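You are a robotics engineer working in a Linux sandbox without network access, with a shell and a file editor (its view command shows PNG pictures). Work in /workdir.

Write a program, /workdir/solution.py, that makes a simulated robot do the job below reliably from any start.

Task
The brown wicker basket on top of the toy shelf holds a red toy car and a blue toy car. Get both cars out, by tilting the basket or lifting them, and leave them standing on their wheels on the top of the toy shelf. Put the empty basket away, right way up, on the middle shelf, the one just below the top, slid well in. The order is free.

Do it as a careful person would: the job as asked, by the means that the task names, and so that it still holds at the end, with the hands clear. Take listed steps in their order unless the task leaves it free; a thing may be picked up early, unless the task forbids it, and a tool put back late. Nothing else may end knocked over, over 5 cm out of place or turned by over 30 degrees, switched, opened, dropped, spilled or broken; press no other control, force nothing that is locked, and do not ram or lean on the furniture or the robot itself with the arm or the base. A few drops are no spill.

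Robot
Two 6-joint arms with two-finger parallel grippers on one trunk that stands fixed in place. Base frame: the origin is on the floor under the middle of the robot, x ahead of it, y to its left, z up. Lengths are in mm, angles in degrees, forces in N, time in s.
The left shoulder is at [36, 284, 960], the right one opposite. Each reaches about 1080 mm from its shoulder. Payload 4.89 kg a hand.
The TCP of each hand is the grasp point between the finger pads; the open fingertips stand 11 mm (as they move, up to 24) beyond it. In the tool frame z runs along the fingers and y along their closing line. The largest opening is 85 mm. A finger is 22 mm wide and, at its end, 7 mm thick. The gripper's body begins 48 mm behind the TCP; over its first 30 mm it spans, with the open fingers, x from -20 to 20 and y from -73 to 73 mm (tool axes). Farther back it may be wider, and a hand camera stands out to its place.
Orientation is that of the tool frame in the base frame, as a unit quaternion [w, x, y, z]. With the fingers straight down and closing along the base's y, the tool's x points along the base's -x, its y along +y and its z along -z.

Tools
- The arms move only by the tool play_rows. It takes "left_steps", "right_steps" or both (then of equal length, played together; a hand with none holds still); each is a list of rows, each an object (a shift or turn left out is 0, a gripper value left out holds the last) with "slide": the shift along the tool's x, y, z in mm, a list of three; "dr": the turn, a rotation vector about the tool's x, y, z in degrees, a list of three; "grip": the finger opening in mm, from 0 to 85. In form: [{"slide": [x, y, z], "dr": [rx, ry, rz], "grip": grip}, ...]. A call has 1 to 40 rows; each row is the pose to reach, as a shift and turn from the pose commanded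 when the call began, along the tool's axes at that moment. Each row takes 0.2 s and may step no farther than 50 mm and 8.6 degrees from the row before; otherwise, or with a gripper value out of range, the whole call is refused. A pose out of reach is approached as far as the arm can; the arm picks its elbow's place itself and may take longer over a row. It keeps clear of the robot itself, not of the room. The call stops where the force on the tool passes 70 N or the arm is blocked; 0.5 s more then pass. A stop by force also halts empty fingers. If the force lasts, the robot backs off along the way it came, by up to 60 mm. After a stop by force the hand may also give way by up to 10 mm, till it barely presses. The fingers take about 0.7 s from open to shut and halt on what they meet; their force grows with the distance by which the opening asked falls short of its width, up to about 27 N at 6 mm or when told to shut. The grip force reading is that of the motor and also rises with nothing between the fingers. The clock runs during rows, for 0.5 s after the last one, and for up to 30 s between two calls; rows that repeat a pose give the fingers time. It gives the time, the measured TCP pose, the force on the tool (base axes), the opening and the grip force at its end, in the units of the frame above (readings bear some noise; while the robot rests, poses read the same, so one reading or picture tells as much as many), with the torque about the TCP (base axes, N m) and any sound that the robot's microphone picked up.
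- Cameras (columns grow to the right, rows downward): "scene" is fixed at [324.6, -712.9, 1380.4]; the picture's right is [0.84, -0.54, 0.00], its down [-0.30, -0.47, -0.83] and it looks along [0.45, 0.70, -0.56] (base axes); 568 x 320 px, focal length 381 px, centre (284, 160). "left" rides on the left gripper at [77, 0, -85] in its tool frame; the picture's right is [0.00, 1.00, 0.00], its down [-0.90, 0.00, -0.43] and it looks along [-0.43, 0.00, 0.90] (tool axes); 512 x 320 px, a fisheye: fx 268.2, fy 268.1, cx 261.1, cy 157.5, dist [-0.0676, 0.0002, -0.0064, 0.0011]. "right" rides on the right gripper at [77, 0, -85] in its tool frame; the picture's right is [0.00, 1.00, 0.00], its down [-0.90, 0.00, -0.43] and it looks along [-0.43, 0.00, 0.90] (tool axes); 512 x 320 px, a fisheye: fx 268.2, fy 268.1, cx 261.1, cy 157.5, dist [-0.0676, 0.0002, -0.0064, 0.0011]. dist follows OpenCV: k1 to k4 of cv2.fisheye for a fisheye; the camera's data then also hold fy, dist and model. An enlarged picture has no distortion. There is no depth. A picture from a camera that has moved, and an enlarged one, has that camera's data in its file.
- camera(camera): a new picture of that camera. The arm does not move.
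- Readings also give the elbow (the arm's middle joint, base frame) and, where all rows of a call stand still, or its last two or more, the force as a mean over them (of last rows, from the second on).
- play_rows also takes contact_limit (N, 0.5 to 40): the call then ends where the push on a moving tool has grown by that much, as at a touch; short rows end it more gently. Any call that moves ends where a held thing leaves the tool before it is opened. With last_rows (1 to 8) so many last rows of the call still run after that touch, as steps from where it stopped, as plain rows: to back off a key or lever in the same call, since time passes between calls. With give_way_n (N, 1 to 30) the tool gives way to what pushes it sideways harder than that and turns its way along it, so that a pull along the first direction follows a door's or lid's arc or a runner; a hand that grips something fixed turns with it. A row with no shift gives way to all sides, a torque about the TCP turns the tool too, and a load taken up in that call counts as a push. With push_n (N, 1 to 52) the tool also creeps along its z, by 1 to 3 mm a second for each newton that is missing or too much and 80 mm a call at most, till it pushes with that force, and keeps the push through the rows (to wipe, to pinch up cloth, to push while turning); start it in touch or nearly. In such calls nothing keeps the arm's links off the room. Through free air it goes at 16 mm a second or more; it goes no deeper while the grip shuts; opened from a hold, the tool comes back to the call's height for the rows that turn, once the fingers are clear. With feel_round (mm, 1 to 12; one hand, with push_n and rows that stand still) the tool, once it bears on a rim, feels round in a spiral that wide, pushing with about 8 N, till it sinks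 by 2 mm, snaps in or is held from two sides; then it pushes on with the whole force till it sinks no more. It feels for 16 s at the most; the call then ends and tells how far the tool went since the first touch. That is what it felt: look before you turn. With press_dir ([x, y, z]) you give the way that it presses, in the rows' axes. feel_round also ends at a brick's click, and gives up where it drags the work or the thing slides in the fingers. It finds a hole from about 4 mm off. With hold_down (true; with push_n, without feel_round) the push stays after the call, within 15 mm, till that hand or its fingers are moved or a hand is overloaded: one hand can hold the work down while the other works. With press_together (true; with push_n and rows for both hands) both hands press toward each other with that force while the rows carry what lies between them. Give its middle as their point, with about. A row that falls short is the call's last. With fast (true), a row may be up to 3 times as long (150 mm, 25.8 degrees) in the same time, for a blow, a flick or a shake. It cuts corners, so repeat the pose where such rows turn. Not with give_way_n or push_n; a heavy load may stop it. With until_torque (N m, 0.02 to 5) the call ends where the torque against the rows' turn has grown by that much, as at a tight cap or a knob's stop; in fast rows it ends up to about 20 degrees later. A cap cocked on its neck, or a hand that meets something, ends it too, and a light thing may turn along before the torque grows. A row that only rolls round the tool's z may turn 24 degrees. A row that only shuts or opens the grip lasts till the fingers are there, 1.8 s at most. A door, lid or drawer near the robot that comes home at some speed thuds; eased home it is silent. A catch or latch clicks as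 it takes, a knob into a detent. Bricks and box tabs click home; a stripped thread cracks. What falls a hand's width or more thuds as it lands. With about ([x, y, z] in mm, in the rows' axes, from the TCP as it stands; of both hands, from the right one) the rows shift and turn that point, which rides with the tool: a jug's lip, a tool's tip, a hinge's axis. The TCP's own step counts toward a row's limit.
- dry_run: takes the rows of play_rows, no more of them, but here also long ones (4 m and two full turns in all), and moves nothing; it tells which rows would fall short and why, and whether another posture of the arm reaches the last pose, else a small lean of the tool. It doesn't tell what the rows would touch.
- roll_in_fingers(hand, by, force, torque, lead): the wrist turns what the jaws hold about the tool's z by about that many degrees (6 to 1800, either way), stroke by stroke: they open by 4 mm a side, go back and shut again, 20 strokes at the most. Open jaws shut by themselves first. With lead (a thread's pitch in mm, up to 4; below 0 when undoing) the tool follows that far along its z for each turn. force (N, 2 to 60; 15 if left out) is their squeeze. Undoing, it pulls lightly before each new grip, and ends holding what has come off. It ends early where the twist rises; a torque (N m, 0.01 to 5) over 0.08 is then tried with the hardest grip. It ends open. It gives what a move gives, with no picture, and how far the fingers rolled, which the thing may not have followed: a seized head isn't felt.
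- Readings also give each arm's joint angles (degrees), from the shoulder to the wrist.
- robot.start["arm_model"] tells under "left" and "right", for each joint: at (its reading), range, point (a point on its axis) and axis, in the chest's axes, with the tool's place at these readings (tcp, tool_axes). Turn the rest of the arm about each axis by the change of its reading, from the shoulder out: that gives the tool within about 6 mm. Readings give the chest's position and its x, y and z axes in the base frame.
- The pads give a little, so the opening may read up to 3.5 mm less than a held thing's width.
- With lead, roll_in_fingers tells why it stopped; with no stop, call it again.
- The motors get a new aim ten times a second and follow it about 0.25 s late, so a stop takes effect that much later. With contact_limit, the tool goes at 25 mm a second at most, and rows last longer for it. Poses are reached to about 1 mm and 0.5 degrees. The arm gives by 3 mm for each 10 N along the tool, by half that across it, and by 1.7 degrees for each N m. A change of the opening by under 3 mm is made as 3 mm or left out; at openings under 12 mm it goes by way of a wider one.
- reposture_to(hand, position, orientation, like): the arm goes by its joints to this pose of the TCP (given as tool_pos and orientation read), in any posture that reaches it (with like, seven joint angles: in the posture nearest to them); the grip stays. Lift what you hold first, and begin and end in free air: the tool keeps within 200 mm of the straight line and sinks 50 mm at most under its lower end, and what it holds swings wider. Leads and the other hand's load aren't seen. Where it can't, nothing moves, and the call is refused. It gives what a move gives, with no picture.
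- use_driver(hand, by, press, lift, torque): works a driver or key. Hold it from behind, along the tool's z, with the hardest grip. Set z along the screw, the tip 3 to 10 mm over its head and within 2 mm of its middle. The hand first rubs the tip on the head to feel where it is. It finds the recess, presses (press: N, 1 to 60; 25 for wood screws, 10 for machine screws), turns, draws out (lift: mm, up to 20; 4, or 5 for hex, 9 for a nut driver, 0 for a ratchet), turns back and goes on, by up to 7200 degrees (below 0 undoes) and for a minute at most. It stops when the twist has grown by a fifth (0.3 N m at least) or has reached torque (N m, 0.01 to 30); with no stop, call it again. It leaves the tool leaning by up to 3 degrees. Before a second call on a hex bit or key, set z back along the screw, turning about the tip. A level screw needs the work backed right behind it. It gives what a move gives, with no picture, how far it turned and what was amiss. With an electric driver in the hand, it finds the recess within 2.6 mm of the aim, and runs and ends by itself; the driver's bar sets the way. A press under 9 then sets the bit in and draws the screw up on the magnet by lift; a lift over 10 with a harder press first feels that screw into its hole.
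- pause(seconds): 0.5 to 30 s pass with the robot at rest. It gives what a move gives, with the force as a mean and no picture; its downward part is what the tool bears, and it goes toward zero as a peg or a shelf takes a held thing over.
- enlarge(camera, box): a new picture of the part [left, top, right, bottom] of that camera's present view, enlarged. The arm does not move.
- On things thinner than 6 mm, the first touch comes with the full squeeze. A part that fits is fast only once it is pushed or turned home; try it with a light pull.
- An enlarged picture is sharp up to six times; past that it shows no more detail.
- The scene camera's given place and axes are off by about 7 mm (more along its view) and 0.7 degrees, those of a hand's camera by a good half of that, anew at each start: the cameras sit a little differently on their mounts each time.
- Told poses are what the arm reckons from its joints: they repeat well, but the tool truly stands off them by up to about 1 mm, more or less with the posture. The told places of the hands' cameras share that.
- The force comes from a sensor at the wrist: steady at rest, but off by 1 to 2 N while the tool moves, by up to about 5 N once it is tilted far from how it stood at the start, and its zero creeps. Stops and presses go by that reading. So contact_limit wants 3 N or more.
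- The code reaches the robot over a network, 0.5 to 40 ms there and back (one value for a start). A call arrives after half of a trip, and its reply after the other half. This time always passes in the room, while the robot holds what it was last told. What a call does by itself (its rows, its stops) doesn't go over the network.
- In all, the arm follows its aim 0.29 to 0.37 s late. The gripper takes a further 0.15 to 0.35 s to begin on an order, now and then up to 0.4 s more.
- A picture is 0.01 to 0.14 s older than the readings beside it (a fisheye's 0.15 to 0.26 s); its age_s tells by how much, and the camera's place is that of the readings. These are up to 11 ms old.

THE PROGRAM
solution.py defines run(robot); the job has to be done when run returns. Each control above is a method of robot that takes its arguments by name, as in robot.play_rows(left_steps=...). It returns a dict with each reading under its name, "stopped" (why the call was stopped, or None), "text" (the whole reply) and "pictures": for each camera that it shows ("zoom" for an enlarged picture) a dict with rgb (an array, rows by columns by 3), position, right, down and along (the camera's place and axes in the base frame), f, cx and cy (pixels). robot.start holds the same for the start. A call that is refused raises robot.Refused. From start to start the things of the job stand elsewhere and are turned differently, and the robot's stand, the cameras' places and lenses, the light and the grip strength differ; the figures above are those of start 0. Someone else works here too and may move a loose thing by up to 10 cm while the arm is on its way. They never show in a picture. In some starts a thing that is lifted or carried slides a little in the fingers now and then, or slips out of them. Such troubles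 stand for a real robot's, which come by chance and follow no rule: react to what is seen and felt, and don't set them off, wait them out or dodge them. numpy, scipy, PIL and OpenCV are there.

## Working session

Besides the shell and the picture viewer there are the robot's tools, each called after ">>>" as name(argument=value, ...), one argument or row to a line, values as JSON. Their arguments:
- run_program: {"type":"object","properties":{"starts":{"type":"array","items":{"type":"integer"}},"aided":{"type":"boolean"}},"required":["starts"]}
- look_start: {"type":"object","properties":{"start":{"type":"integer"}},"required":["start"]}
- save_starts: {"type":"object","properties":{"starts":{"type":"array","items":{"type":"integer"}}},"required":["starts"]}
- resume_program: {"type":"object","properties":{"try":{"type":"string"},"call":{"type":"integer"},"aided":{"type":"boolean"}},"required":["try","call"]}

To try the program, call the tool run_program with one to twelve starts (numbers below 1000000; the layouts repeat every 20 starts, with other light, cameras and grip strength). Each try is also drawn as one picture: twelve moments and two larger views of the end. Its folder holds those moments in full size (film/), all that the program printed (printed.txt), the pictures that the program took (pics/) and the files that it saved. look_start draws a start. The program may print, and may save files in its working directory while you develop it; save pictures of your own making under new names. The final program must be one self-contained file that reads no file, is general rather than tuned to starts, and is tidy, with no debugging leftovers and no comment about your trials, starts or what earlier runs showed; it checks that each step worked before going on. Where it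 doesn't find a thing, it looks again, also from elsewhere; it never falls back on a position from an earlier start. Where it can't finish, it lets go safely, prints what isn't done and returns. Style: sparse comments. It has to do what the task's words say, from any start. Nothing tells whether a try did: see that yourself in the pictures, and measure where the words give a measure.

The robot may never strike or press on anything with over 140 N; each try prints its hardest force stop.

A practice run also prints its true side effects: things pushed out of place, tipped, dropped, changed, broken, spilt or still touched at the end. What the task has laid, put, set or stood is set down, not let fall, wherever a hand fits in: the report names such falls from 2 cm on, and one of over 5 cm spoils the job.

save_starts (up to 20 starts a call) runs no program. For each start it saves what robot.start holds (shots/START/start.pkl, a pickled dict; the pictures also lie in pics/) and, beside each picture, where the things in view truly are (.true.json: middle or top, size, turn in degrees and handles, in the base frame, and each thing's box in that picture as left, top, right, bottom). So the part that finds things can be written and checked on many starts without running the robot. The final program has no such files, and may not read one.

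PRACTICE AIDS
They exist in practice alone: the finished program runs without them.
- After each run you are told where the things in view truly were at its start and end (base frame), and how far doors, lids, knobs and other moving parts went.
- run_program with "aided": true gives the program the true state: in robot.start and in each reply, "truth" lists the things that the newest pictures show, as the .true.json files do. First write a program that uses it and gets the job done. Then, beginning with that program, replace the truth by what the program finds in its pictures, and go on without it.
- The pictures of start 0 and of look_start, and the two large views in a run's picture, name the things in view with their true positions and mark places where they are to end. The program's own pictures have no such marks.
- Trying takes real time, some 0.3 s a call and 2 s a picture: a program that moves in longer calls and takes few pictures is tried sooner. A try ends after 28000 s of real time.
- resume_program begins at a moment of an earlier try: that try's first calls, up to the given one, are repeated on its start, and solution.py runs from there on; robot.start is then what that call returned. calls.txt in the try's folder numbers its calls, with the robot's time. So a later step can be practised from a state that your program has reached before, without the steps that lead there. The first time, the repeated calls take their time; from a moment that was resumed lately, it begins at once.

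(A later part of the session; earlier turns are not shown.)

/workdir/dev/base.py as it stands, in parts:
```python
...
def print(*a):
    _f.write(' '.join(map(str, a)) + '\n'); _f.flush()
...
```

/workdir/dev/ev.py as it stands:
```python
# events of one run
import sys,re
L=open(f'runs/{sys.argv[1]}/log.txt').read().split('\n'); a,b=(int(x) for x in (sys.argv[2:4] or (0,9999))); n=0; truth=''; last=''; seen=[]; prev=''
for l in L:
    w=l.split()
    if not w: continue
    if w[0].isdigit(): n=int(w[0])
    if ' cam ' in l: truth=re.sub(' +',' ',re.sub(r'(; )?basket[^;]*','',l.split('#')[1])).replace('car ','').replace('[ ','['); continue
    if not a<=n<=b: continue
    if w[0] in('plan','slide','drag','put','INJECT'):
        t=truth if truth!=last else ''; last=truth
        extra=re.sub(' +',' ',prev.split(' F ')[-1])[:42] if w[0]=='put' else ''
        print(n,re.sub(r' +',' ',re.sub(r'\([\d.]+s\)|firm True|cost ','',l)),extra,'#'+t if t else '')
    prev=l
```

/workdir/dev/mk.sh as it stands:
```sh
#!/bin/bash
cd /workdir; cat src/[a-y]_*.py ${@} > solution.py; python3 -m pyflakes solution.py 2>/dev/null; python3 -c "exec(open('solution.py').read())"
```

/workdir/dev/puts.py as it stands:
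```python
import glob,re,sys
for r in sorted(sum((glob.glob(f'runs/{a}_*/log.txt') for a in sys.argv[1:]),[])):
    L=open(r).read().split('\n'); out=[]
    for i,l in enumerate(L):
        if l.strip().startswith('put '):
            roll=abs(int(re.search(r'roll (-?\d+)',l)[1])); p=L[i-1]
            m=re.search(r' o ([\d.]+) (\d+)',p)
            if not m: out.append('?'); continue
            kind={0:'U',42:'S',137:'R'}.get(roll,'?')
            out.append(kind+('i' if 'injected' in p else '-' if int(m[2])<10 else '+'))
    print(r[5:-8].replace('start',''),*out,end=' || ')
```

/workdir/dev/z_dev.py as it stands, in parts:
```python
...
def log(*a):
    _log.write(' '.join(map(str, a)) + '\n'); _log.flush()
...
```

```bash
cd /workdir && python3 dev/ev.py 029_start11 | cut -c1-150; echo; python3 dev/ev.py 029_start8 | cut -c1-150; python3 dev/puts.py 029 025 024 023 027 022; echo; for r in runs/02[2-9]*; do echo -n "$(basename $r) "; done | wc -w; ls runs/029_start11
```

```text
7  plan red right 1.5 o 64 [-45 -27 772] [2. 0. 0.]   # [-45 -29 766] 180 t0; [-45 -149 766] 180 t0
16  put False [ 15 225 760] 90 roll 0  [0 0 0] o 29.1 0 stopped in row 16 (right  
21  plan red right 1.5 o 64 [-41 -20 772] [-85. 0. 0.]   # [-41 -21 766] 93 t0; [-45 -149 766] 180 t0
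31  put False [ 15 225 760] 90 roll 0  [1 0 0] o 49.9 0 held thing injected 
38  plan red right 1.5 o 64 [-84 277 766] [-22. 0. 0.]   # [-82 276 760] 157 t0; [-45 -149 766] 180 t0
49  put True [-45 270 760] 90 roll 0  [0 0 2] o 38.1 27 stopped in row 5 (right  
54  plan blue right 3.9 o 64 [ -48 -150 774] [ -1. 0. -12.]   # [-45 271 760] 90 t0; [-45 -149 766] 180 t0
64  put False [ 15 150 760] 90 roll 0  [1 0 0] o 49.9 0 held thing injected 
71  plan None   # [-49 278 760] 86 t0; [-25 210 760] 27 t180
73  plan -110 {'left': (([-60. , 142. , 76.2]), ([ -0., 0., -45.])), 'right': (([-117., -30., 56.]), ([ 90., 0., -15.]))}   
106  plan None   
117  slide blue True   
121  plan blue right 0.0 o 64 [-17 131 783] [28. 0. 0.]   # [-49 278 760] 86 t0; [-18 130 760] 29 t180
132  put False [ 15 135 763] 90 roll 137  [ 1 0 -1] o 38.1 27 stopped in row 5 (righ 
139  plan None   # [-49 278 760] 86 t0; [6 131 763] 90 t115
147  slide blue True   # [-49 278 760] 86 t0; [6 131 763] 90 t116
151  plan blue right 0.0 o 64 [ 2 128 783] [78. 0. 0.]   # [-49 278 760] 86 t0; [2 129 760] 79 t180
162  put False [ 15 135 763] 90 roll 137  [ 0 0 -1] o 38.1 28 stopped in row 5 (righ 
169  plan blue left 12.6 o 60 [ 8 141 775] [-81. -8. -22.]   # [-49 278 760] 86 t0; [4 132 763] 91 t115
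181  put False [ 15 135 772] -90 roll -42  [2 0 3] o 36.8 32 stopped in row 5 (left h 
189  plan blue right 1.5 o 64 [ 0 138 766] [74. 0. 0.]   # [-49 278 760] 86 t0; [0 139 760] -104 t0
200  put True [ 0 135 760] -90 roll 0  [1 0 1] o 38.1 24 stopped in row 5 (right  

7  plan blue right 1.5 o 64 [ -3 -229 772] [-1. 0. 0.]   # [-6 -108 766] -180 t0; [-6 -228 766] -180 t0
17  put False [-15 195 760] -90 roll 0  [0 0 0] o 49.7 0 held thing injected 
22  plan red right 14.9 o 54 [ -15 -160 781] [-75. 18. 13.]   # [-11 -151 766] 109 t0; [46 -114 769] -88 t115
32  put False [-15 195 760] 90 roll 0  [0 0 0] o 30.4 0 stopped in row 14 (right  
39  plan red right 1.5 o 64 [ -7 190 766] [-62. 0. 0.]   # [-9 187 760] 116 t0; [46 -114 769] -88 t115
48  plan red right 1.5 o 64 [-36 103 766] [-61. 0. 0.]   # [-37 100 760] 118 t0; [46 -114 769] -88 t115
59  put True [-15 195 760] 90 roll 0  [1 0 1] o 32.5 18 stopped in row 2 (right  
64  plan blue left 3.2 o 60 [ 39 -124 785] [-88. 25. 12.]   # [-15 178 760] 94 t0; [46 -114 769] -88 t115
74  put False [ 60 75 772] -90 roll -42  [ 0 0 -1] o 25.9 0 stopped in row 17 (left 
80  plan blue right 0.0 o 64 [ 58 -158 776] [-26. 0. 0.]   # [-15 178 760] 94 t0; [52 -158 766] -26 t180
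90  put False [ 60 75 760] 90 roll 180  [0 0 0] o 49.7 0 held thing injected 
95  plan blue right 6.8 o 64 [ 45 -166 778] [-48. 9. -12.]   # [-15 178 760] 94 t0; [45 -166 766] -50 t180
106  put False [ 60 75 760] 90 roll 180  [0 0 1] o 38.1 29 stopped in row 5 (right  
113  plan blue left 0.0 o 64 [ 61 76 783] [-90. 0. 0.]   # [-15 178 760] 94 t0; [59 78 760] -90 t180
125  put False [ 60 75 763] 90 roll 137  [-1 0 0] o 38.1 29 stopped in row 5 (left  
133  plan blue right 12.6 o 60 [ 54 71 775] [-98. -8. 22.]   # [-15 178 760] 94 t0; [46 77 763] -91 t115
144  put False [-30 300 772] 90 roll 42  [-2 1 2] o 36.4 26 stopped in row 5 (right 
151  plan None   # [-15 178 760] 94 t0; [26 294 760] -88 t180
153  plan -30 {'left': (([-30., 142., 56.]), ([ -0., 0., -15.])), 'right': (([-117., -30., 56.]), ([90., 0., 0.]))}   
186  plan None   
198  slide blue True   
203  plan blue left 0.0 o 64 [ 0 302 783] [-87. 0. 0.]   # [-15 178 760] 94 t0; [-2 304 760] -87 t180
215  put False [ 15 45 763] 90 roll 137  [ 0 1 -1] o 38.1 29 stopped in row 4 (left 
223  plan blue right 9.0 o 60 [ 17 39 776] [-90. -7. 0.]   # [-15 178 760] 94 t0; [10 47 763] -90 t115
232  put False [ 15 45 772] 90 roll 42  [-1 0 0] o 26.2 0 stopped in row 5 (right  
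239  plan blue right 9.0 o 60 [ 22 36 776] [-88. -7. -0.]   # [-15 178 760] 94 t0; [15 44 763] -89 t115
250  put False [ 15 45 772] 90 roll 42  [-1 1 1] o 33.9 29 stopped in row 5 (right 
257  plan blue right 1.5 o 64 [ -9 47 766] [90. 0. 0.]   # [-15 178 760] 94 t0; [-11 49 760] 88 t0
268  put True [ 15 45 760] 90 roll 0  [0 0 1] o 38.1 29 stopped in row 5 (right  
022_40 U+ U+ || 022_42 U+ U+ || 022_43 U+ U- S+ U+ || 022_44 U+ U+ || 022_45 U+ U+ || 022_46 U+ U+ || 022_47 U+ U+ || 022_48 U+ U+ || 022_49 U+ U- R- R- R+ S- U+ || 022_50 U+ U+ || 022_51 U+ U+ || 022_52 U+ U+ || 023_0 Ui R- R+ S- S+ U+ || 023_14 Ui Ui ?+ R+ U+ S+ U+ || 023_3 Ui Ui U+ S+ U+ || 023_53 Ui U+ S- ?i U+ || 023_54 Ui Ui S+ U+ U+ || 023_55 Ui S+ U+ Ui U- S- S+ U+ || 023_56 Ui Ui U+ U+ || 023_57 Ui Ui || 023_58 Ui S+ U+ U+ Ui S+ U+ || 023_59 Ui R- Ui S+ U+ R+ R+ || 024_57 U- Ui U- Ui S- S+ U+ S- S+ U+ || 025_0 Ui U- U+ Si R+ S+ U+ || 025_1 U- U+ S- ?i || 025_14 Ui Ui U+ || 025_2 Ui Si U+ S+ U+ || 025_5 Ui U- U+ Ui U+ || 025_59 Ui Si R+ S+ U+ U+ || 027_60 U+ U+ || 027_61 U+ U+ || 027_62 U- U+ U- U+ || 027_63 U- U+ U+ || 027_64 U+ U+ || 027_65 U+ U+ || 027_66 U+ U+ || 027_67 U+ U+ || 027_68 U+ U+ || 027_69 U+ U+ || 027_70 U+ U- U+ || 027_71 U+ U+ || 029_0 Ui U- U+ U- U+ Ui S+ U+ || 029_11 U- Ui U+ Ui R+ R+ S+ U+ || 029_18 Ui Ui S+ U+ R+ S+ U+ || 029_4 Ui Ui R+ S+ U+ ?+ R+ S+ U+ || 029_7 Ui U+ S+ U+ || 029_8 Ui U- U+ S- ?i ?+ R+ S+ R+ S- S+ U+ || 
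49
calls.txt
film
film.png
log.txt
pics
printed.txt
solution.py
start.pkl
v002.pkl
v004.pkl
v007.pkl
v010.pkl
v012.pkl
v014.pkl
v019.pkl
v021.pkl
v024.pkl
v026.pkl
v028.pkl
v034.pkl
v036.pkl
v038.pkl
v041.pkl
v043.pkl
v045.pkl
v052.pkl
v054.pkl
v057.pkl
v059.pkl
v061.pkl
v067.pkl
v069.pkl
v071.pkl
v073.pkl
v076.pkl
v077.pkl
v079.pkl
v080.pkl
v097.pkl
v102.pkl
v104.pkl
v106.pkl
v109.pkl
v111.pkl
v113.pkl
v119.pkl
v121.pkl
v124.pkl
v126.pkl
v128.pkl
v135.pkl
v137.pkl
v139.pkl
v142.pkl
v144.pkl
v149.pkl
v151.pkl
v154.pkl
v156.pkl
v158.pkl
v165.pkl
v167.pkl
v169.pkl
v173.pkl
v175.pkl
v177.pkl
v184.pkl
v187.pkl
v189.pkl
v192.pkl
v194.pkl
v196.pkl
v203.pkl
v205.pkl
v207.pkl
```

```bash
cd /workdir && python3 - <<'E'
import glob,re
for r in sorted(glob.glob('runs/02[2-9]_*/log.txt')):
    L=open(r).read().split('\n')
    for i,l in enumerate(L):
        if l.strip().startswith('put False'):
            p=L[i-1]; m=re.search(r't\d+ \[(.*?)\] F .* o ([\d.]+) (\d+)',p)
            if not m or int(m[3])>=10: continue
            pos=[int(x) for x in m[1].split()]
            cam=next(x for x in L[i:] if ' cam ' in x); cars=re.findall(r'car \[(.*?)\]',cam)
            on=[c for c in ([int(x) for x in c.split()] for c in cars) if c[2] in(760,763,765)]
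            if on and pos[1]>40: print(r[5:-8],p.split()[0],'INJ' if 'injected' in p else 'real',pos,'->',on)
E
```

```text
022_start49 101 real [-22, 88, 793] -> [[20, 85, 760], [-17, 210, 760]]
023_start0 17 INJ [-5, 123, 857] -> [[-60, 201, 760]]
023_start0 33 real [-60, 201, 817] -> [[-54, 205, 760]]
023_start0 68 real [9, 230, 814] -> [[18, 226, 763]]
023_start3 17 INJ [4, 106, 886] -> [[96, 149, 763]]
023_start3 34 INJ [10, 114, 841] -> [[14, 86, 760], [96, 149, 763]]
023_start54 17 INJ [3, 93, 828] -> [[-8, 66, 760]]
023_start54 47 INJ [12, 49, 886] -> [[-8, 66, 760]]
023_start56 17 INJ [2, 124, 800] -> [[1, 110, 760]]
023_start56 34 INJ [2, 128, 799] -> [[-36, 97, 760]]
023_start57 52 INJ [5, 48, 841] -> [[11, -20, 763], [-43, 38, 763]]
023_start58 17 INJ [14, 128, 886] -> [[-49, 147, 763]]
023_start58 106 INJ [-54, 124, 890] -> [[15, 241, 760], [-25, 154, 763]]
023_start59 33 real [50, 48, 817] -> [[53, 46, 760]]
024_start57 92 real [-21, 128, 817] -> [[-66, -30, 763]]
025_start0 99 INJ [-54, 123, 856] -> [[-34, 152, 760], [5, 235, 760]]
025_start1 81 INJ [-49, 126, 861] -> [[18, 227, 760]]
025_start2 32 INJ [6, 144, 875] -> [[95, 128, 765]]
025_start5 17 INJ [8, 47, 828] -> [[-61, 191, 760]]
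025_start5 34 real [-15, 194, 799] -> [[-15, 191, 760]]
025_start5 74 INJ [16, 49, 827] -> [[-102, 133, 760], [-17, 200, 760]]
025_start59 34 INJ [36, 128, 870] -> [[56, 94, 760]]
027_start62 17 real [-45, 266, 800] -> [[-45, 274, 760]]
027_start62 50 real [15, 151, 803] -> [[17, 153, 760], [-59, 267, 760]]
027_start63 17 real [-15, 240, 799] -> [[-10, 166, 760]]
029_start0 39 real [-7, 143, 864] -> [[71, 169, 760]]
029_start0 116 INJ [-38, 116, 896] -> [[14, 227, 760]]
029_start11 31 INJ [3, 126, 856] -> [[-82, 276, 760]]
029_start11 64 INJ [13, 128, 829] -> [[-49, 278, 760], [-25, 210, 760]]
029_start18 34 INJ [8, 145, 845] -> [[26, 208, 763]]
029_start8 32 real [-15, 190, 808] -> [[-9, 187, 760]]
```

```bash
cd /workdir && rm -f dev/*.txt && dev/mk.sh && python3 dev/lint.py && md5sum solution.py runs/028_start72/solution.py; tail -45 solution.py
```

```text
unused globals []
5777c978790ce019c47211d7aab8c428  solution.py
5777c978790ce019c47211d7aab8c428  runs/028_start72/solution.py
        for _ in range(6):
            self.scene.locate_basket()
            y, holds = self.plan()
            if self.take(holds) and self.carry(y, holds):
                return self.push()
        raise Trouble('no firm hold on the basket')


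def release(scene):
    """Lower whatever the hands still hold till it touches, let it go and take the hands away."""
    arms = scene.arms
    hands = [hand for hand in HANDS if arms.holds(hand, 2.5, 70)]
    if hands:
        drop = (min(arms.aim[hand].origin[2] for hand in hands) - 30) * UP
        arms.go({hand: arms.aim[hand].moved(-drop) for hand in hands}, 20, contact_limit=4)
        for hand in hands:
            arms.grip([hand], min(arms.opening(hand) + 25, 85))
        arms.go({hand: arms.aim[hand].back(70) for hand in hands}, 20, contact_limit=8)


def attempt(scene, step):
    """Returns whether the step worked. Whatever goes wrong in it, the hands let go safely."""
    try:
        step()
        return True
    except Exception as trouble:
        print(f'Trouble: {trouble}.')
        release(scene)
        return False


def run(robot):
    scene = Scene(robot)
    cars, put_away = CarMover(scene), False
    if attempt(scene, scene.survey):
        attempt(scene, cars.run)
        if 'basket' in scene.poses and scene.basket_empty():
            put_away = attempt(scene, BasketMover(scene).run)
            attempt(scene, cars.run)
    undone = [f'the {colour} car is not stood on the top' for colour in COLOURS if not cars.stands(colour)]
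    undone += ['the basket is not put away'] * (not put_away)
    if undone:
        print(f'Not done: {", ".join(undone)}.')
    else:
        print('Done: both cars stand on the top, the basket is on the middle shelf.')
```

>>> run_program(
  starts=[173,174,175,176,177,178,179,180,181,182,183,184],
)

```text
start 173: the program ran to its end; ended at 144 s after 74 calls; force stops 0; side effects: none; picture: runs/030_start173/film.png
truly, at the start (base frame, mm): toy car middle [720.0, -199.0, 766.0], turned -90.0 degrees; toy shelf top shelf top [725.0, -50.0, 740.0], turned -90.0 degrees; toy car middle [720.0, -319.0, 766.0], turned -90.0 degrees; apple basket middle [720.0, -259.0, 785.0], turned 0.0 degrees
truly, at the end (base frame, mm): toy car middle [739.0, -21.0, 760.0], turned 180.0 degrees; toy shelf top shelf top [725.0, -50.0, 740.0], turned -90.0 degrees; toy car middle [710.0, 117.0, 760.0], turned -180.0 degrees; apple basket middle [746.0, -80.0, 465.0], turned 0.0 degrees; letter block middle [806.0, 158.0, 760.0], turned -67.0 degrees; family room light switch middle [867.0, 280.0, 1173.0], turned to 25.0 degrees (shut -25.0, open 25.0)
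truly, parts that move: family room light switch turns from -25 (shut) to 25 (open) degrees: 25 at the start, 25 to 25 on the way, 25 at the end
Done: both cars stand on the top, the basket is on the middle shelf.

start 174: the program ran to its end; ended at 156 s after 81 calls; force stops 0; side effects: none; picture: runs/030_start174/film.png
truly, at the start (base frame, mm): toy car middle [720.0, -178.0, 766.0], turned -90.0 degrees; toy shelf top shelf top [725.0, -100.0, 740.0], turned -90.0 degrees; toy car middle [720.0, -298.0, 766.0], turned -90.0 degrees; apple basket middle [720.0, -238.0, 785.0], turned 0.0 degrees; family room light switch middle [867.0, 230.0, 1173.0], turned to 25.0 degrees (shut -25.0, open 25.0); letter block middle [806.0, 180.0, 760.0], turned -67.0 degrees
truly, at the end (base frame, mm): toy car middle [740.0, 2.0, 760.0], turned 0.0 degrees; toy shelf top shelf top [725.0, -100.0, 740.0], turned -90.0 degrees; toy car middle [710.0, 136.0, 760.0], turned 0.0 degrees; apple basket middle [746.0, -131.0, 465.0], turned 0.0 degrees; family room light switch middle [867.0, 230.0, 1173.0], turned to 25.0 degrees (shut -25.0, open 25.0); letter block middle [806.0, 180.0, 760.0], turned -67.0 degrees
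truly, parts that move: family room light switch turns from -25 (shut) to 25 (open) degrees: 25 at the start, 25 to 25 on the way, 25 at the end
Done: both cars stand on the top, the basket is on the middle shelf.

start 175: the program ran to its end; ended at 137 s after 74 calls; force stops 0; side effects: none; picture: runs/030_start175/film.png
truly, at the start (base frame, mm): toy car middle [720.0, -201.0, 766.0], turned -90.0 degrees; toy shelf top shelf top [725.0, -50.0, 740.0], turned -90.0 degrees; toy car middle [720.0, -321.0, 766.0], turned -90.0 degrees; apple basket middle [720.0, -261.0, 785.0], turned 0.0 degrees; letter block middle [806.0, 157.0, 760.0], turned -67.0 degrees
truly, at the end (base frame, mm): toy car middle [740.0, -21.0, 760.0], turned 180.0 degrees; toy shelf top shelf top [725.0, -50.0, 740.0], turned -90.0 degrees; toy car middle [711.0, 111.0, 760.0], turned 0.0 degrees; apple basket middle [746.0, -163.0, 465.0], turned 0.0 degrees; letter block middle [806.0, 157.0, 760.0], turned -67.0 degrees
Done: both cars stand on the top, the basket is on the middle shelf.

start 176: the program ran to its end; ended at 140 s after 74 calls; force stops 0; side effects: none; picture: runs/030_start176/film.png
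truly, at the start (base frame, mm): toy car middle [814.0, -6.0, 766.0], turned -45.0 degrees; toy shelf top shelf top [831.0, 53.0, 740.0], turned -45.0 degrees; toy car middle [899.0, -91.0, 766.0], turned -45.0 degrees; apple basket middle [856.0, -49.0, 785.0], turned 45.0 degrees; toy shelf second shelf top [831.0, 53.0, 420.0], turned -45.0 degrees; letter block middle [622.0, 308.0, 760.0], turned -22.0 degrees
truly, at the end (base frame, mm): toy car middle [680.0, 219.0, 760.0], turned 44.0 degrees; toy shelf top shelf top [831.0, 53.0, 740.0], turned -45.0 degrees; toy car middle [677.0, 116.0, 760.0], turned -136.0 degrees; apple basket middle [919.0, -16.0, 465.0], turned 44.0 degrees; toy shelf second shelf top [831.0, 53.0, 420.0], turned -45.0 degrees; letter block middle [622.0, 308.0, 760.0], turned -22.0 degrees
Done: both cars stand on the top, the basket is on the middle shelf.

start 177: the program ran to its end; ended at 143 s after 74 calls; force stops 0; side effects: none; picture: runs/030_start177/film.png
truly, at the start (base frame, mm): toy car middle [720.0, -205.0, 766.0], turned -90.0 degrees; toy shelf top shelf top [725.0, -50.0, 740.0], turned -90.0 degrees; toy car middle [720.0, -325.0, 766.0], turned -90.0 degrees; apple basket middle [720.0, -265.0, 785.0], turned 0.0 degrees; letter block middle [806.0, 153.0, 760.0], turned -67.0 degrees
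truly, at the end (base frame, mm): toy car middle [741.0, -21.0, 760.0], turned 0.0 degrees; toy shelf top shelf top [725.0, -50.0, 740.0], turned -90.0 degrees; toy car middle [711.0, 98.0, 760.0], turned 0.0 degrees; apple basket middle [746.0, -161.0, 465.0], turned 0.0 degrees; letter block middle [806.0, 153.0, 760.0], turned -67.0 degrees
Done: both cars stand on the top, the basket is on the middle shelf.

start 178: the program ran to its end; ended at 140 s after 74 calls; force stops 0; side effects: none; picture: runs/030_start178/film.png
truly, at the start (base frame, mm): toy car middle [814.0, -6.0, 766.0], turned -45.0 degrees; toy car middle [899.0, -91.0, 766.0], turned -45.0 degrees; apple basket middle [856.0, -49.0, 785.0], turned 45.0 degrees; toy shelf second shelf top [831.0, 53.0, 420.0], turned -45.0 degrees; letter block middle [622.0, 308.0, 760.0], turned -22.0 degrees
truly, at the end (base frame, mm): toy car middle [587.0, 210.0, 760.0], turned -135.0 degrees; toy shelf top shelf top [831.0, 53.0, 740.0], turned -45.0 degrees; toy car middle [725.0, 158.0, 760.0], turned -133.0 degrees; apple basket middle [927.0, -13.0, 465.0], turned 45.0 degrees; toy shelf second shelf top [831.0, 53.0, 420.0], turned -45.0 degrees; letter block middle [622.0, 308.0, 760.0], turned -22.0 degrees
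Done: both cars stand on the top, the basket is on the middle shelf.

start 179: the program ran to its end; ended at 141 s after 74 calls; force stops 0; side effects: none; picture: runs/030_start179/film.png
truly, at the start (base frame, mm): toy car middle [720.0, -205.0, 766.0], turned -90.0 degrees; toy shelf top shelf top [725.0, -50.0, 740.0], turned -90.0 degrees; toy car middle [720.0, -325.0, 766.0], turned -90.0 degrees; apple basket middle [720.0, -265.0, 785.0], turned 0.0 degrees; toy shelf second shelf top [725.0, -50.0, 420.0], turned -90.0 degrees; letter block middle [806.0, 153.0, 760.0], turned -67.0 degrees
truly, at the end (base frame, mm): toy car middle [740.0, -21.0, 760.0], turned -180.0 degrees; toy shelf top shelf top [725.0, -50.0, 740.0], turned -90.0 degrees; toy car middle [710.0, 98.0, 760.0], turned 0.0 degrees; apple basket middle [746.0, -159.0, 465.0], turned 0.0 degrees; toy shelf second shelf top [725.0, -50.0, 420.0], turned -90.0 degrees; letter block middle [806.0, 153.0, 760.0], turned -67.0 degrees
Done: both cars stand on the top, the basket is on the middle shelf.

start 180: the program ran to its end; ended at 135 s after 74 calls; force stops 0; side effects: none; picture: runs/030_start180/film.png
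truly, at the start (base frame, mm): toy car middle [812.0, -8.0, 766.0], turned -45.0 degrees; toy shelf top shelf top [831.0, 53.0, 740.0], turned -45.0 degrees; toy car middle [897.0, -93.0, 766.0], turned -45.0 degrees; apple basket middle [854.0, -51.0, 785.0], turned 45.0 degrees; toy shelf second shelf top [831.0, 53.0, 420.0], turned -45.0 degrees; letter block middle [619.0, 305.0, 760.0], turned -22.0 degrees
truly, at the end (base frame, mm): toy car middle [680.0, 221.0, 760.0], turned 45.0 degrees; toy shelf top shelf top [831.0, 53.0, 740.0], turned -45.0 degrees; toy car middle [682.0, 114.0, 760.0], turned -89.0 degrees; apple basket middle [921.0, -10.0, 465.0], turned 45.0 degrees; toy shelf second shelf top [831.0, 53.0, 420.0], turned -45.0 degrees; letter block middle [619.0, 305.0, 760.0], turned -22.0 degrees
Done: both cars stand on the top, the basket is on the middle shelf.

start 181: the program ran to its end; ended at 139 s after 74 calls; force stops 0; side effects: none; picture: runs/030_start181/film.png
truly, at the start (base frame, mm): toy car middle [752.0, -68.0, 766.0], turned -45.0 degrees; toy shelf top shelf top [760.0, -17.0, 740.0], turned -45.0 degrees; toy car middle [837.0, -152.0, 766.0], turned -45.0 degrees; apple basket middle [795.0, -110.0, 785.0], turned 45.0 degrees; toy shelf second shelf top [760.0, -17.0, 420.0], turned -45.0 degrees; letter block middle [559.0, 246.0, 760.0], turned -22.0 degrees
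truly, at the end (base frame, mm): toy car middle [611.0, 45.0, 760.0], turned -135.0 degrees; toy shelf top shelf top [760.0, -17.0, 740.0], turned -45.0 degrees; toy car middle [612.0, 149.0, 760.0], turned -135.0 degrees; apple basket middle [796.0, -24.0, 465.0], turned 45.0 degrees; toy shelf second shelf top [760.0, -17.0, 420.0], turned -45.0 degrees; letter block middle [559.0, 246.0, 760.0], turned -22.0 degrees
Done: both cars stand on the top, the basket is on the middle shelf.

start 182: the program ran to its end; ended at 138 s after 74 calls; force stops 0; side effects: none; picture: runs/030_start182/film.png
truly, at the start (base frame, mm): toy car middle [691.0, -30.0, 766.0], turned -90.0 degrees; toy shelf top shelf top [725.0, 0.0, 740.0], turned -90.0 degrees; toy car middle [691.0, -150.0, 766.0], turned -90.0 degrees; apple basket middle [691.0, -90.0, 785.0], turned 0.0 degrees; family room light switch middle [867.0, 330.0, 1173.0], turned to 25.0 degrees (shut -25.0, open 25.0); letter block middle [777.0, 328.0, 760.0], turned -67.0 degrees
truly, at the end (base frame, mm): toy car middle [739.0, 150.0, 760.0], turned -180.0 degrees; toy shelf top shelf top [725.0, 0.0, 740.0], turned -90.0 degrees; toy car middle [679.0, 269.0, 760.0], turned -180.0 degrees; apple basket middle [746.0, -31.0, 465.0], turned 0.0 degrees; letter block middle [777.0, 328.0, 760.0], turned -67.0 degrees; family room light switch middle [867.0, 330.0, 1173.0], turned to 25.0 degrees (shut -25.0, open 25.0)
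truly, parts that move: family room light switch turns from -25 (shut) to 25 (open) degrees: 25 at the start, 25 to 25 on the way, 25 at the end
Done: both cars stand on the top, the basket is on the middle shelf.

start 183: the program ran to its end; ended at 140 s after 74 calls; force stops 0; side effects: none; picture: runs/030_start183/film.png
truly, at the start (base frame, mm): toy car middle [720.0, -166.0, 766.0], turned -90.0 degrees; toy shelf top shelf top [725.0, -100.0, 740.0], turned -90.0 degrees; toy car middle [720.0, -286.0, 766.0], turned -90.0 degrees; apple basket middle [720.0, -226.0, 785.0], turned 0.0 degrees; family room light switch middle [867.0, 230.0, 1173.0], turned to 25.0 degrees (shut -25.0, open 25.0); letter block middle [806.0, 192.0, 760.0], turned -67.0 degrees
truly, at the end (base frame, mm): toy car middle [740.0, 18.0, 760.0], turned 0.0 degrees; toy shelf top shelf top [725.0, -100.0, 740.0], turned -90.0 degrees; toy car middle [710.0, 138.0, 760.0], turned 0.0 degrees; apple basket middle [746.0, -132.0, 465.0], turned 0.0 degrees; family room light switch middle [867.0, 230.0, 1173.0], turned to 25.0 degrees (shut -25.0, open 25.0); letter block middle [806.0, 192.0, 760.0], turned -67.0 degrees
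truly, parts that move: family room light switch turns from -25 (shut) to 25 (open) degrees: 25 at the start, 25 to 25 on the way, 25 at the end
Done: both cars stand on the top, the basket is on the middle shelf.

start 184: the program ran to its end; ended at 164 s after 88 calls; force stops 0; side effects: none; picture: runs/030_start184/film.png
truly, at the start (base frame, mm): toy car middle [720.0, -174.0, 766.0], turned -90.0 degrees; toy shelf top shelf top [725.0, 0.0, 740.0], turned -90.0 degrees; toy car middle [720.0, -294.0, 766.0], turned -90.0 degrees; apple basket middle [720.0, -234.0, 785.0], turned 0.0 degrees; family room light switch middle [867.0, 330.0, 1173.0], turned to 25.0 degrees (shut -25.0, open 25.0); letter block middle [806.0, 183.0, 760.0], turned -67.0 degrees
truly, at the end (base frame, mm): toy car middle [710.0, 136.0, 760.0], turned -180.0 degrees; toy shelf top shelf top [725.0, 0.0, 740.0], turned -90.0 degrees; toy car middle [739.0, 1.0, 760.0], turned -180.0 degrees; apple basket middle [745.0, -112.0, 465.0], turned 0.0 degrees; letter block middle [806.0, 183.0, 760.0], turned -67.0 degrees; family room light switch middle [867.0, 330.0, 1173.0], turned to 25.0 degrees (shut -25.0, open 25.0)
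truly, parts that move: family room light switch turns from -25 (shut) to 25 (open) degrees: 25 at the start, 25 to 25 on the way, 25 at the end
Done: both cars stand on the top, the basket is on the middle shelf.
```

>>> run_program(
  starts=[285,286,287,288,289,290,291,292,296,298,300,301],
)

```text
start 285: the program ran to its end; ended at 169 s after 90 calls; force stops 0; side effects: none; picture: runs/031_start285/film.png
truly, at the start (base frame, mm): toy car middle [720.0, -156.0, 766.0], turned -90.0 degrees; toy shelf top shelf top [725.0, -50.0, 740.0], turned -90.0 degrees; toy car middle [720.0, -276.0, 766.0], turned -90.0 degrees; apple basket middle [720.0, -216.0, 785.0], turned 0.0 degrees; toy shelf second shelf top [725.0, -50.0, 420.0], turned -90.0 degrees; family room light switch middle [867.0, 280.0, 1173.0], turned to 25.0 degrees (shut -25.0, open 25.0); letter block middle [806.0, 202.0, 760.0], turned -67.0 degrees
truly, at the end (base frame, mm): toy car middle [741.0, 23.0, 760.0], turned 0.0 degrees; toy shelf top shelf top [725.0, -50.0, 740.0], turned -90.0 degrees; toy car middle [711.0, 144.0, 760.0], turned 0.0 degrees; apple basket middle [746.0, -164.0, 465.0], turned 0.0 degrees; family room light switch middle [867.0, 280.0, 1173.0], turned to 25.0 degrees (shut -25.0, open 25.0); letter block middle [806.0, 202.0, 760.0], turned -67.0 degrees
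truly, parts that move: family room light switch turns from -25 (shut) to 25 (open) degrees: 25 at the start, 25 to 25 on the way, 25 at the end
Done: both cars stand on the top, the basket is on the middle shelf.

start 286: the program ran to its end; ended at 177 s after 94 calls; force stops 0; side effects: none; picture: runs/031_start286/film.png
truly, at the start (base frame, mm): toy car middle [720.0, -216.0, 766.0], turned -90.0 degrees; toy shelf top shelf top [725.0, -50.0, 740.0], turned -90.0 degrees; toy car middle [720.0, -336.0, 766.0], turned -90.0 degrees; apple basket middle [720.0, -276.0, 785.0], turned 0.0 degrees; letter block middle [806.0, 142.0, 760.0], turned -67.0 degrees
truly, at the end (base frame, mm): toy car middle [739.0, -36.0, 760.0], turned 0.0 degrees; toy shelf top shelf top [725.0, -50.0, 740.0], turned -90.0 degrees; toy car middle [709.0, 84.0, 760.0], turned 0.0 degrees; apple basket middle [745.0, -161.0, 465.0], turned 0.0 degrees; letter block middle [806.0, 142.0, 760.0], turned -67.0 degrees
Done: both cars stand on the top, the basket is on the middle shelf.

start 287: the program ran to its end; ended at 137 s after 74 calls; force stops 0; side effects: none; picture: runs/031_start287/film.png
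truly, at the start (base frame, mm): toy car middle [720.0, -169.0, 766.0], turned -90.0 degrees; toy shelf top shelf top [725.0, -50.0, 740.0], turned -90.0 degrees; toy car middle [720.0, -289.0, 766.0], turned -90.0 degrees; apple basket middle [720.0, -229.0, 785.0], turned 0.0 degrees; toy shelf second shelf top [725.0, -50.0, 420.0], turned -90.0 degrees; family room light switch middle [867.0, 280.0, 1173.0], turned to 25.0 degrees (shut -25.0, open 25.0); letter block middle [806.0, 189.0, 760.0], turned -67.0 degrees
truly, at the end (base frame, mm): toy car middle [741.0, 6.0, 760.0], turned 0.0 degrees; toy shelf top shelf top [725.0, -50.0, 740.0], turned -90.0 degrees; toy car middle [710.0, 142.0, 760.0], turned 0.0 degrees; apple basket middle [746.0, -83.0, 465.0], turned 0.0 degrees; family room light switch middle [867.0, 280.0, 1173.0], turned to 25.0 degrees (shut -25.0, open 25.0); letter block middle [806.0, 189.0, 760.0], turned -67.0 degrees
truly, parts that move: family room light switch turns from -25 (shut) to 25 (open) degrees: 25 at the start, 25 to 25 on the way, 25 at the end
Done: both cars stand on the top, the basket is on the middle shelf.

start 288: the program ran to its end; ended at 149 s after 81 calls; force stops 0; side effects: none; picture: runs/031_start288/film.png
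truly, at the start (base frame, mm): toy car middle [720.0, -159.0, 766.0], turned -90.0 degrees; toy shelf top shelf top [725.0, -50.0, 740.0], turned -90.0 degrees; toy car middle [720.0, -279.0, 766.0], turned -90.0 degrees; apple basket middle [720.0, -219.0, 785.0], turned 0.0 degrees; letter block middle [806.0, 199.0, 760.0], turned -67.0 degrees; family room light switch middle [867.0, 280.0, 1173.0], turned to 25.0 degrees (shut -25.0, open 25.0)
truly, at the end (base frame, mm): toy car middle [740.0, 24.0, 760.0], turned -180.0 degrees; toy shelf top shelf top [725.0, -50.0, 740.0], turned -90.0 degrees; toy car middle [710.0, 147.0, 760.0], turned -180.0 degrees; apple basket middle [746.0, -158.0, 465.0], turned 0.0 degrees; family room light switch middle [867.0, 280.0, 1173.0], turned to 25.0 degrees (shut -25.0, open 25.0); letter block middle [806.0, 199.0, 760.0], turned -67.0 degrees
truly, parts that move: family room light switch turns from -25 (shut) to 25 (open) degrees: 25 at the start, 25 to 25 on the way, 25 at the end
Done: both cars stand on the top, the basket is on the middle shelf.

start 289: the program ran to its end; ended at 151 s after 81 calls; force stops 0; side effects: none; picture: runs/031_start289/film.png
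truly, at the start (base frame, mm): toy car middle [720.0, -145.0, 766.0], turned -90.0 degrees; toy shelf top shelf top [725.0, -50.0, 740.0], turned -90.0 degrees; toy car middle [720.0, -265.0, 766.0], turned -90.0 degrees; apple basket middle [720.0, -205.0, 785.0], turned 0.0 degrees; family room light switch middle [867.0, 280.0, 1173.0], turned to 25.0 degrees (shut -25.0, open 25.0); letter block middle [806.0, 213.0, 760.0], turned -67.0 degrees
truly, at the end (base frame, mm): toy car middle [741.0, 40.0, 760.0], turned 180.0 degrees; toy shelf top shelf top [725.0, -50.0, 740.0], turned -90.0 degrees; toy car middle [711.0, 161.0, 760.0], turned -180.0 degrees; apple basket middle [746.0, -160.0, 465.0], turned 0.0 degrees; family room light switch middle [867.0, 280.0, 1173.0], turned to 25.0 degrees (shut -25.0, open 25.0); letter block middle [806.0, 213.0, 760.0], turned -67.0 degrees
truly, parts that move: family room light switch turns from -25 (shut) to 25 (open) degrees: 25 at the start, 25 to 25 on the way, 25 at the end
Done: both cars stand on the top, the basket is on the middle shelf.

start 290: the program ran to its end; ended at 140 s after 74 calls; force stops 0; side effects: none; picture: runs/031_start290/film.png
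truly, at the start (base frame, mm): toy car middle [720.0, -198.0, 766.0], turned -90.0 degrees; toy shelf top shelf top [725.0, -50.0, 740.0], turned -90.0 degrees; toy car middle [720.0, -318.0, 766.0], turned -90.0 degrees; apple basket middle [720.0, -258.0, 785.0], turned 0.0 degrees; family room light switch middle [867.0, 280.0, 1173.0], turned to 25.0 degrees (shut -25.0, open 25.0); letter block middle [806.0, 160.0, 760.0], turned -67.0 degrees
truly, at the end (base frame, mm): toy car middle [741.0, -19.0, 760.0], turned -180.0 degrees; toy shelf top shelf top [725.0, -50.0, 740.0], turned -90.0 degrees; toy car middle [710.0, 117.0, 760.0], turned -180.0 degrees; apple basket middle [746.0, -80.0, 465.0], turned 0.0 degrees; letter block middle [806.0, 160.0, 760.0], turned -67.0 degrees; family room light switch middle [867.0, 280.0, 1173.0], turned to 25.0 degrees (shut -25.0, open 25.0)
truly, parts that move: family room light switch turns from -25 (shut) to 25 (open) degrees: 25 at the start, 25 to 25 on the way, 25 at the end
Done: both cars stand on the top, the basket is on the middle shelf.

start 291: the program ran to its end; ended at 202 s after 115 calls; force stops 0; side effects: none; picture: runs/031_start291/film.png
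truly, at the start (base frame, mm): toy car middle [820.0, 0.0, 766.0], turned -45.0 degrees; toy shelf top shelf top [831.0, 53.0, 740.0], turned -45.0 degrees; toy car middle [905.0, -84.0, 766.0], turned -45.0 degrees; apple basket middle [863.0, -42.0, 785.0], turned 45.0 degrees; toy shelf second shelf top [831.0, 53.0, 420.0], turned -45.0 degrees; letter block middle [628.0, 314.0, 760.0], turned -22.0 degrees
truly, at the end (base frame, mm): toy car middle [610.0, 208.0, 760.0], turned -135.0 degrees; toy shelf top shelf top [831.0, 53.0, 740.0], turned -45.0 degrees; toy car middle [734.0, 170.0, 760.0], turned -135.0 degrees; apple basket middle [867.0, 47.0, 465.0], turned 45.0 degrees; toy shelf second shelf top [831.0, 53.0, 420.0], turned -45.0 degrees; letter block middle [628.0, 314.0, 760.0], turned -22.0 degrees
Done: both cars stand on the top, the basket is on the middle shelf.

start 292: the program ran to its end; ended at 164 s after 88 calls; force stops 0; side effects: none; picture: runs/031_start292/film.png
truly, at the start (base frame, mm): toy car middle [720.0, -106.0, 766.0], turned -90.0 degrees; toy shelf top shelf top [725.0, 0.0, 740.0], turned -90.0 degrees; toy car middle [720.0, -226.0, 766.0], turned -90.0 degrees; apple basket middle [720.0, -166.0, 785.0], turned 0.0 degrees; letter block middle [806.0, 252.0, 760.0], turned -67.0 degrees
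truly, at the end (base frame, mm): toy car middle [741.0, 74.0, 760.0], turned -1.0 degrees; toy shelf top shelf top [725.0, 0.0, 740.0], turned -90.0 degrees; toy car middle [696.0, 197.0, 760.0], turned 0.0 degrees; apple basket middle [746.0, -113.0, 465.0], turned 0.0 degrees; letter block middle [806.0, 252.0, 760.0], turned -67.0 degrees
Done: both cars stand on the top, the basket is on the middle shelf.

start 296: the program ran to its end; ended at 153 s after 88 calls; force stops 0; side effects: none; picture: runs/031_start296/film.png
truly, at the start (base frame, mm): toy car middle [814.0, -6.0, 766.0], turned -45.0 degrees; toy shelf top shelf top [831.0, 53.0, 740.0], turned -45.0 degrees; toy car middle [899.0, -91.0, 766.0], turned -45.0 degrees; apple basket middle [856.0, -48.0, 785.0], turned 45.0 degrees; toy shelf second shelf top [831.0, 53.0, 420.0], turned -45.0 degrees; letter block middle [621.0, 308.0, 760.0], turned -22.0 degrees
truly, at the end (base frame, mm): toy car middle [681.0, 222.0, 760.0], turned -135.0 degrees; toy shelf top shelf top [831.0, 53.0, 740.0], turned -45.0 degrees; toy car middle [694.0, 102.0, 760.0], turned -139.0 degrees; apple basket middle [868.0, 45.0, 465.0], turned 45.0 degrees; toy shelf second shelf top [831.0, 53.0, 420.0], turned -45.0 degrees; letter block middle [621.0, 308.0, 760.0], turned -22.0 degrees
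Done: both cars stand on the top, the basket is on the middle shelf.

start 298: the program ran to its end; ended at 159 s after 88 calls; force stops 0; side effects: none; picture: runs/031_start298/film.png
truly, at the start (base frame, mm): toy car middle [814.0, -6.0, 766.0], turned -45.0 degrees; toy shelf top shelf top [831.0, 53.0, 740.0], turned -45.0 degrees; toy car middle [899.0, -91.0, 766.0], turned -45.0 degrees; apple basket middle [856.0, -49.0, 785.0], turned 45.0 degrees; toy shelf second shelf top [831.0, 53.0, 420.0], turned -45.0 degrees; letter block middle [622.0, 308.0, 760.0], turned -22.0 degrees
truly, at the end (base frame, mm): toy car middle [681.0, 222.0, 760.0], turned -135.0 degrees; toy shelf top shelf top [831.0, 53.0, 740.0], turned -45.0 degrees; toy car middle [682.0, 116.0, 760.0], turned -135.0 degrees; apple basket middle [924.0, -10.0, 465.0], turned 45.0 degrees; toy shelf second shelf top [831.0, 53.0, 420.0], turned -45.0 degrees; letter block middle [622.0, 308.0, 760.0], turned -22.0 degrees
Done: both cars stand on the top, the basket is on the middle shelf.

start 300: the program ran to its end; ended at 143 s after 81 calls; force stops 0; side effects: none; picture: runs/031_start300/film.png
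truly, at the start (base frame, mm): toy car middle [812.0, -8.0, 766.0], turned -45.0 degrees; toy car middle [897.0, -93.0, 766.0], turned -45.0 degrees; apple basket middle [854.0, -51.0, 785.0], turned 45.0 degrees; toy shelf second shelf top [831.0, 53.0, 420.0], turned -45.0 degrees; letter block middle [619.0, 305.0, 760.0], turned -22.0 degrees
truly, at the end (base frame, mm): toy car middle [672.0, 212.0, 760.0], turned -135.0 degrees; toy shelf top shelf top [831.0, 53.0, 740.0], turned -45.0 degrees; toy car middle [703.0, 114.0, 760.0], turned -45.0 degrees; apple basket middle [868.0, 45.0, 465.0], turned 45.0 degrees; toy shelf second shelf top [831.0, 53.0, 420.0], turned -45.0 degrees; letter block middle [619.0, 305.0, 760.0], turned -22.0 degrees
Done: both cars stand on the top, the basket is on the middle shelf.

start 301: the program ran to its end; ended at 192 s after 106 calls; force stops 0; side effects: toy car tipped; toy car on the floor; toy car was dropped, not set down; picture: runs/031_start301/film.png
truly, at the start (base frame, mm): toy car middle [752.0, -68.0, 766.0], turned -45.0 degrees; toy shelf top shelf top [760.0, -18.0, 740.0], turned -45.0 degrees; toy car middle [837.0, -153.0, 766.0], turned -45.0 degrees; apple basket middle [795.0, -110.0, 785.0], turned 45.0 degrees; toy shelf second shelf top [760.0, -18.0, 420.0], turned -45.0 degrees; family room light switch middle [627.0, 316.0, 1173.0], turned to 25.0 degrees (shut -25.0, open 25.0); letter block middle [559.0, 245.0, 760.0], turned -22.0 degrees
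truly, at the end (base frame, mm): toy shelf top shelf top [760.0, -18.0, 740.0], turned -45.0 degrees; toy car middle [610.0, 153.0, 760.0], turned -135.0 degrees; apple basket middle [796.0, -24.0, 465.0], turned 45.0 degrees; toy shelf second shelf top [760.0, -18.0, 420.0], turned -45.0 degrees; letter block middle [559.0, 245.0, 760.0], turned -22.0 degrees
truly, parts that move: family room light switch turns from -25 (shut) to 25 (open) degrees: 25 at the start, 25 to 25 on the way, 25 at the end
Not done: the red car is not stood on the top.
```

```bash
cd /workdir && ls runs/030_start184 runs/030_start184/film | head -40; ls runs/030_start184/pics | tail -5; sed -n 10,40p runs/030_start184/calls.txt | cut -c1-120
```

```text
runs/030_start184:
calls.txt
film
film.png
pics
printed.txt
solution.py

runs/030_start184/film:
00_0s.png
01_14s.png
02_35s.png
03_46s.png
04_60s.png
05_72s.png
06_91s.png
07_102s.png
08_116s.png
09_131s.png
10_154s.png
11_164s.png
107_right.png
109_right.json
109_right.png
112_right.json
112_right.png
10 23.9 s camera
11 26.0 s play_rows
12 26.1 s camera
13 28.0 s play_rows
14 28.0 s camera
15 30.6 s play_rows
16 34.8 s play_rows
17 35.8 s play_rows
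18 37.1 s play_rows
19 37.1 s camera
20 40.4 s play_rows
21 40.5 s camera
22 45.7 s play_rows
23 49.1 s play_rows
24 49.1 s camera
25 51.1 s play_rows
26 51.2 s camera
27 53.0 s play_rows
28 53.1 s camera
29 55.5 s play_rows
30 59.6 s play_rows
31 63.3 s play_rows
32 65.1 s play_rows
33 66.4 s play_rows
34 68.2 s play_rows
35 68.2 s camera
36 71.5 s play_rows
37 71.5 s camera
38 75.8 s play_rows
39 79.0 s play_rows
40 79.1 s camera
```

```bash
cd /workdir; md5sum solution.py; ls runs | tail -30; ls runs/031_start301; cat runs/031_start301/calls.txt; cat runs/031_start301/printed.txt
```

```text
5777c978790ce019c47211d7aab8c428  solution.py
029_start0
029_start11
029_start18
029_start4
029_start7
029_start8
030_start173
030_start174
030_start175
030_start176
030_start177
030_start178
030_start179
030_start180
030_start181
030_start182
030_start183
030_start184
031_start285
031_start286
031_start287
031_start288
031_start289
031_start290
031_start291
031_start292
031_start296
031_start298
031_start300
031_start301
calls.txt
film
film.png
pics
printed.txt
solution.py
1 4.7 s play_rows
2 4.7 s camera
3 7.9 s play_rows
4 7.9 s camera
5 13.5 s play_rows
6 14.8 s play_rows
7 14.8 s camera
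8 19.8 s play_rows
9 23.1 s play_rows
10 23.2 s camera
11 25.3 s play_rows
12 25.3 s camera
13 27.2 s play_rows
14 27.3 s camera
15 29.8 s play_rows
16 34.9 s play_rows
17 38.0 s play_rows
18 40.0 s play_rows
19 41.2 s play_rows
20 43.1 s play_rows
21 43.1 s camera
22 46.5 s play_rows
23 46.5 s camera
24 50.1 s play_rows
25 53.4 s play_rows
26 53.5 s camera
27 54.7 s play_rows
28 56.1 s play_rows
29 57.8 s play_rows
30 57.8 s camera
31 60.9 s play_rows
32 64.3 s play_rows
33 64.3 s camera
34 66.4 s play_rows
35 66.5 s camera
36 68.4 s play_rows
37 68.4 s camera
38 71.0 s play_rows
39 75.3 s play_rows
40 77.2 s play_rows
41 79.0 s play_rows
42 80.3 s play_rows
43 80.3 s camera
44 83.5 s play_rows
45 83.5 s camera
46 86.6 s play_rows
47 86.6 s camera
48 89.0 s play_rows
49 89.0 s camera
50 91.6 s play_rows
51 91.6 s camera
52 95.0 s play_rows
53 95.0 s camera
54 97.0 s play_rows
55 97.0 s camera
56 98.7 s play_rows
57 98.7 s camera
58 102.2 s play_rows
59 102.2 s camera
60 107.3 s play_rows
61 107.3 s camera
62 110.3 s play_rows
63 110.4 s camera
64 114.6 s play_rows
65 118.4 s play_rows
66 118.4 s camera
67 118.5 s camera
68 121.5 s play_rows
69 121.5 s camera
70 121.5 s camera
71 124.5 s play_rows
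72 126.2 s play_rows
73 127.6 s play_rows
74 130.9 s play_rows
75 132.8 s play_rows
76 135.2 s play_rows
77 137.5 s play_rows
78 138.7 s play_rows
79 141.6 s play_rows
80 143.1 s play_rows
81 144.9 s play_rows
82 146.8 s play_rows
83 148.2 s play_rows
84 149.7 s play_rows
85 154.4 s play_rows
86 157.6 s play_rows
87 157.6 s camera
88 159.4 s play_rows
89 165.6 s play_rows
90 167.5 s play_rows
91 168.9 s play_rows
92 169.0 s camera
93 174.0 s play_rows
94 174.0 s camera
95 177.3 s play_rows
96 177.4 s camera
97 179.5 s play_rows
98 179.5 s camera
99 181.1 s play_rows
100 181.1 s camera
101 183.7 s play_rows
102 183.7 s camera
103 187.9 s play_rows
104 187.9 s camera
105 191.7 s play_rows
106 191.7 s camera
Not done: the red car is not stood on the top.
```

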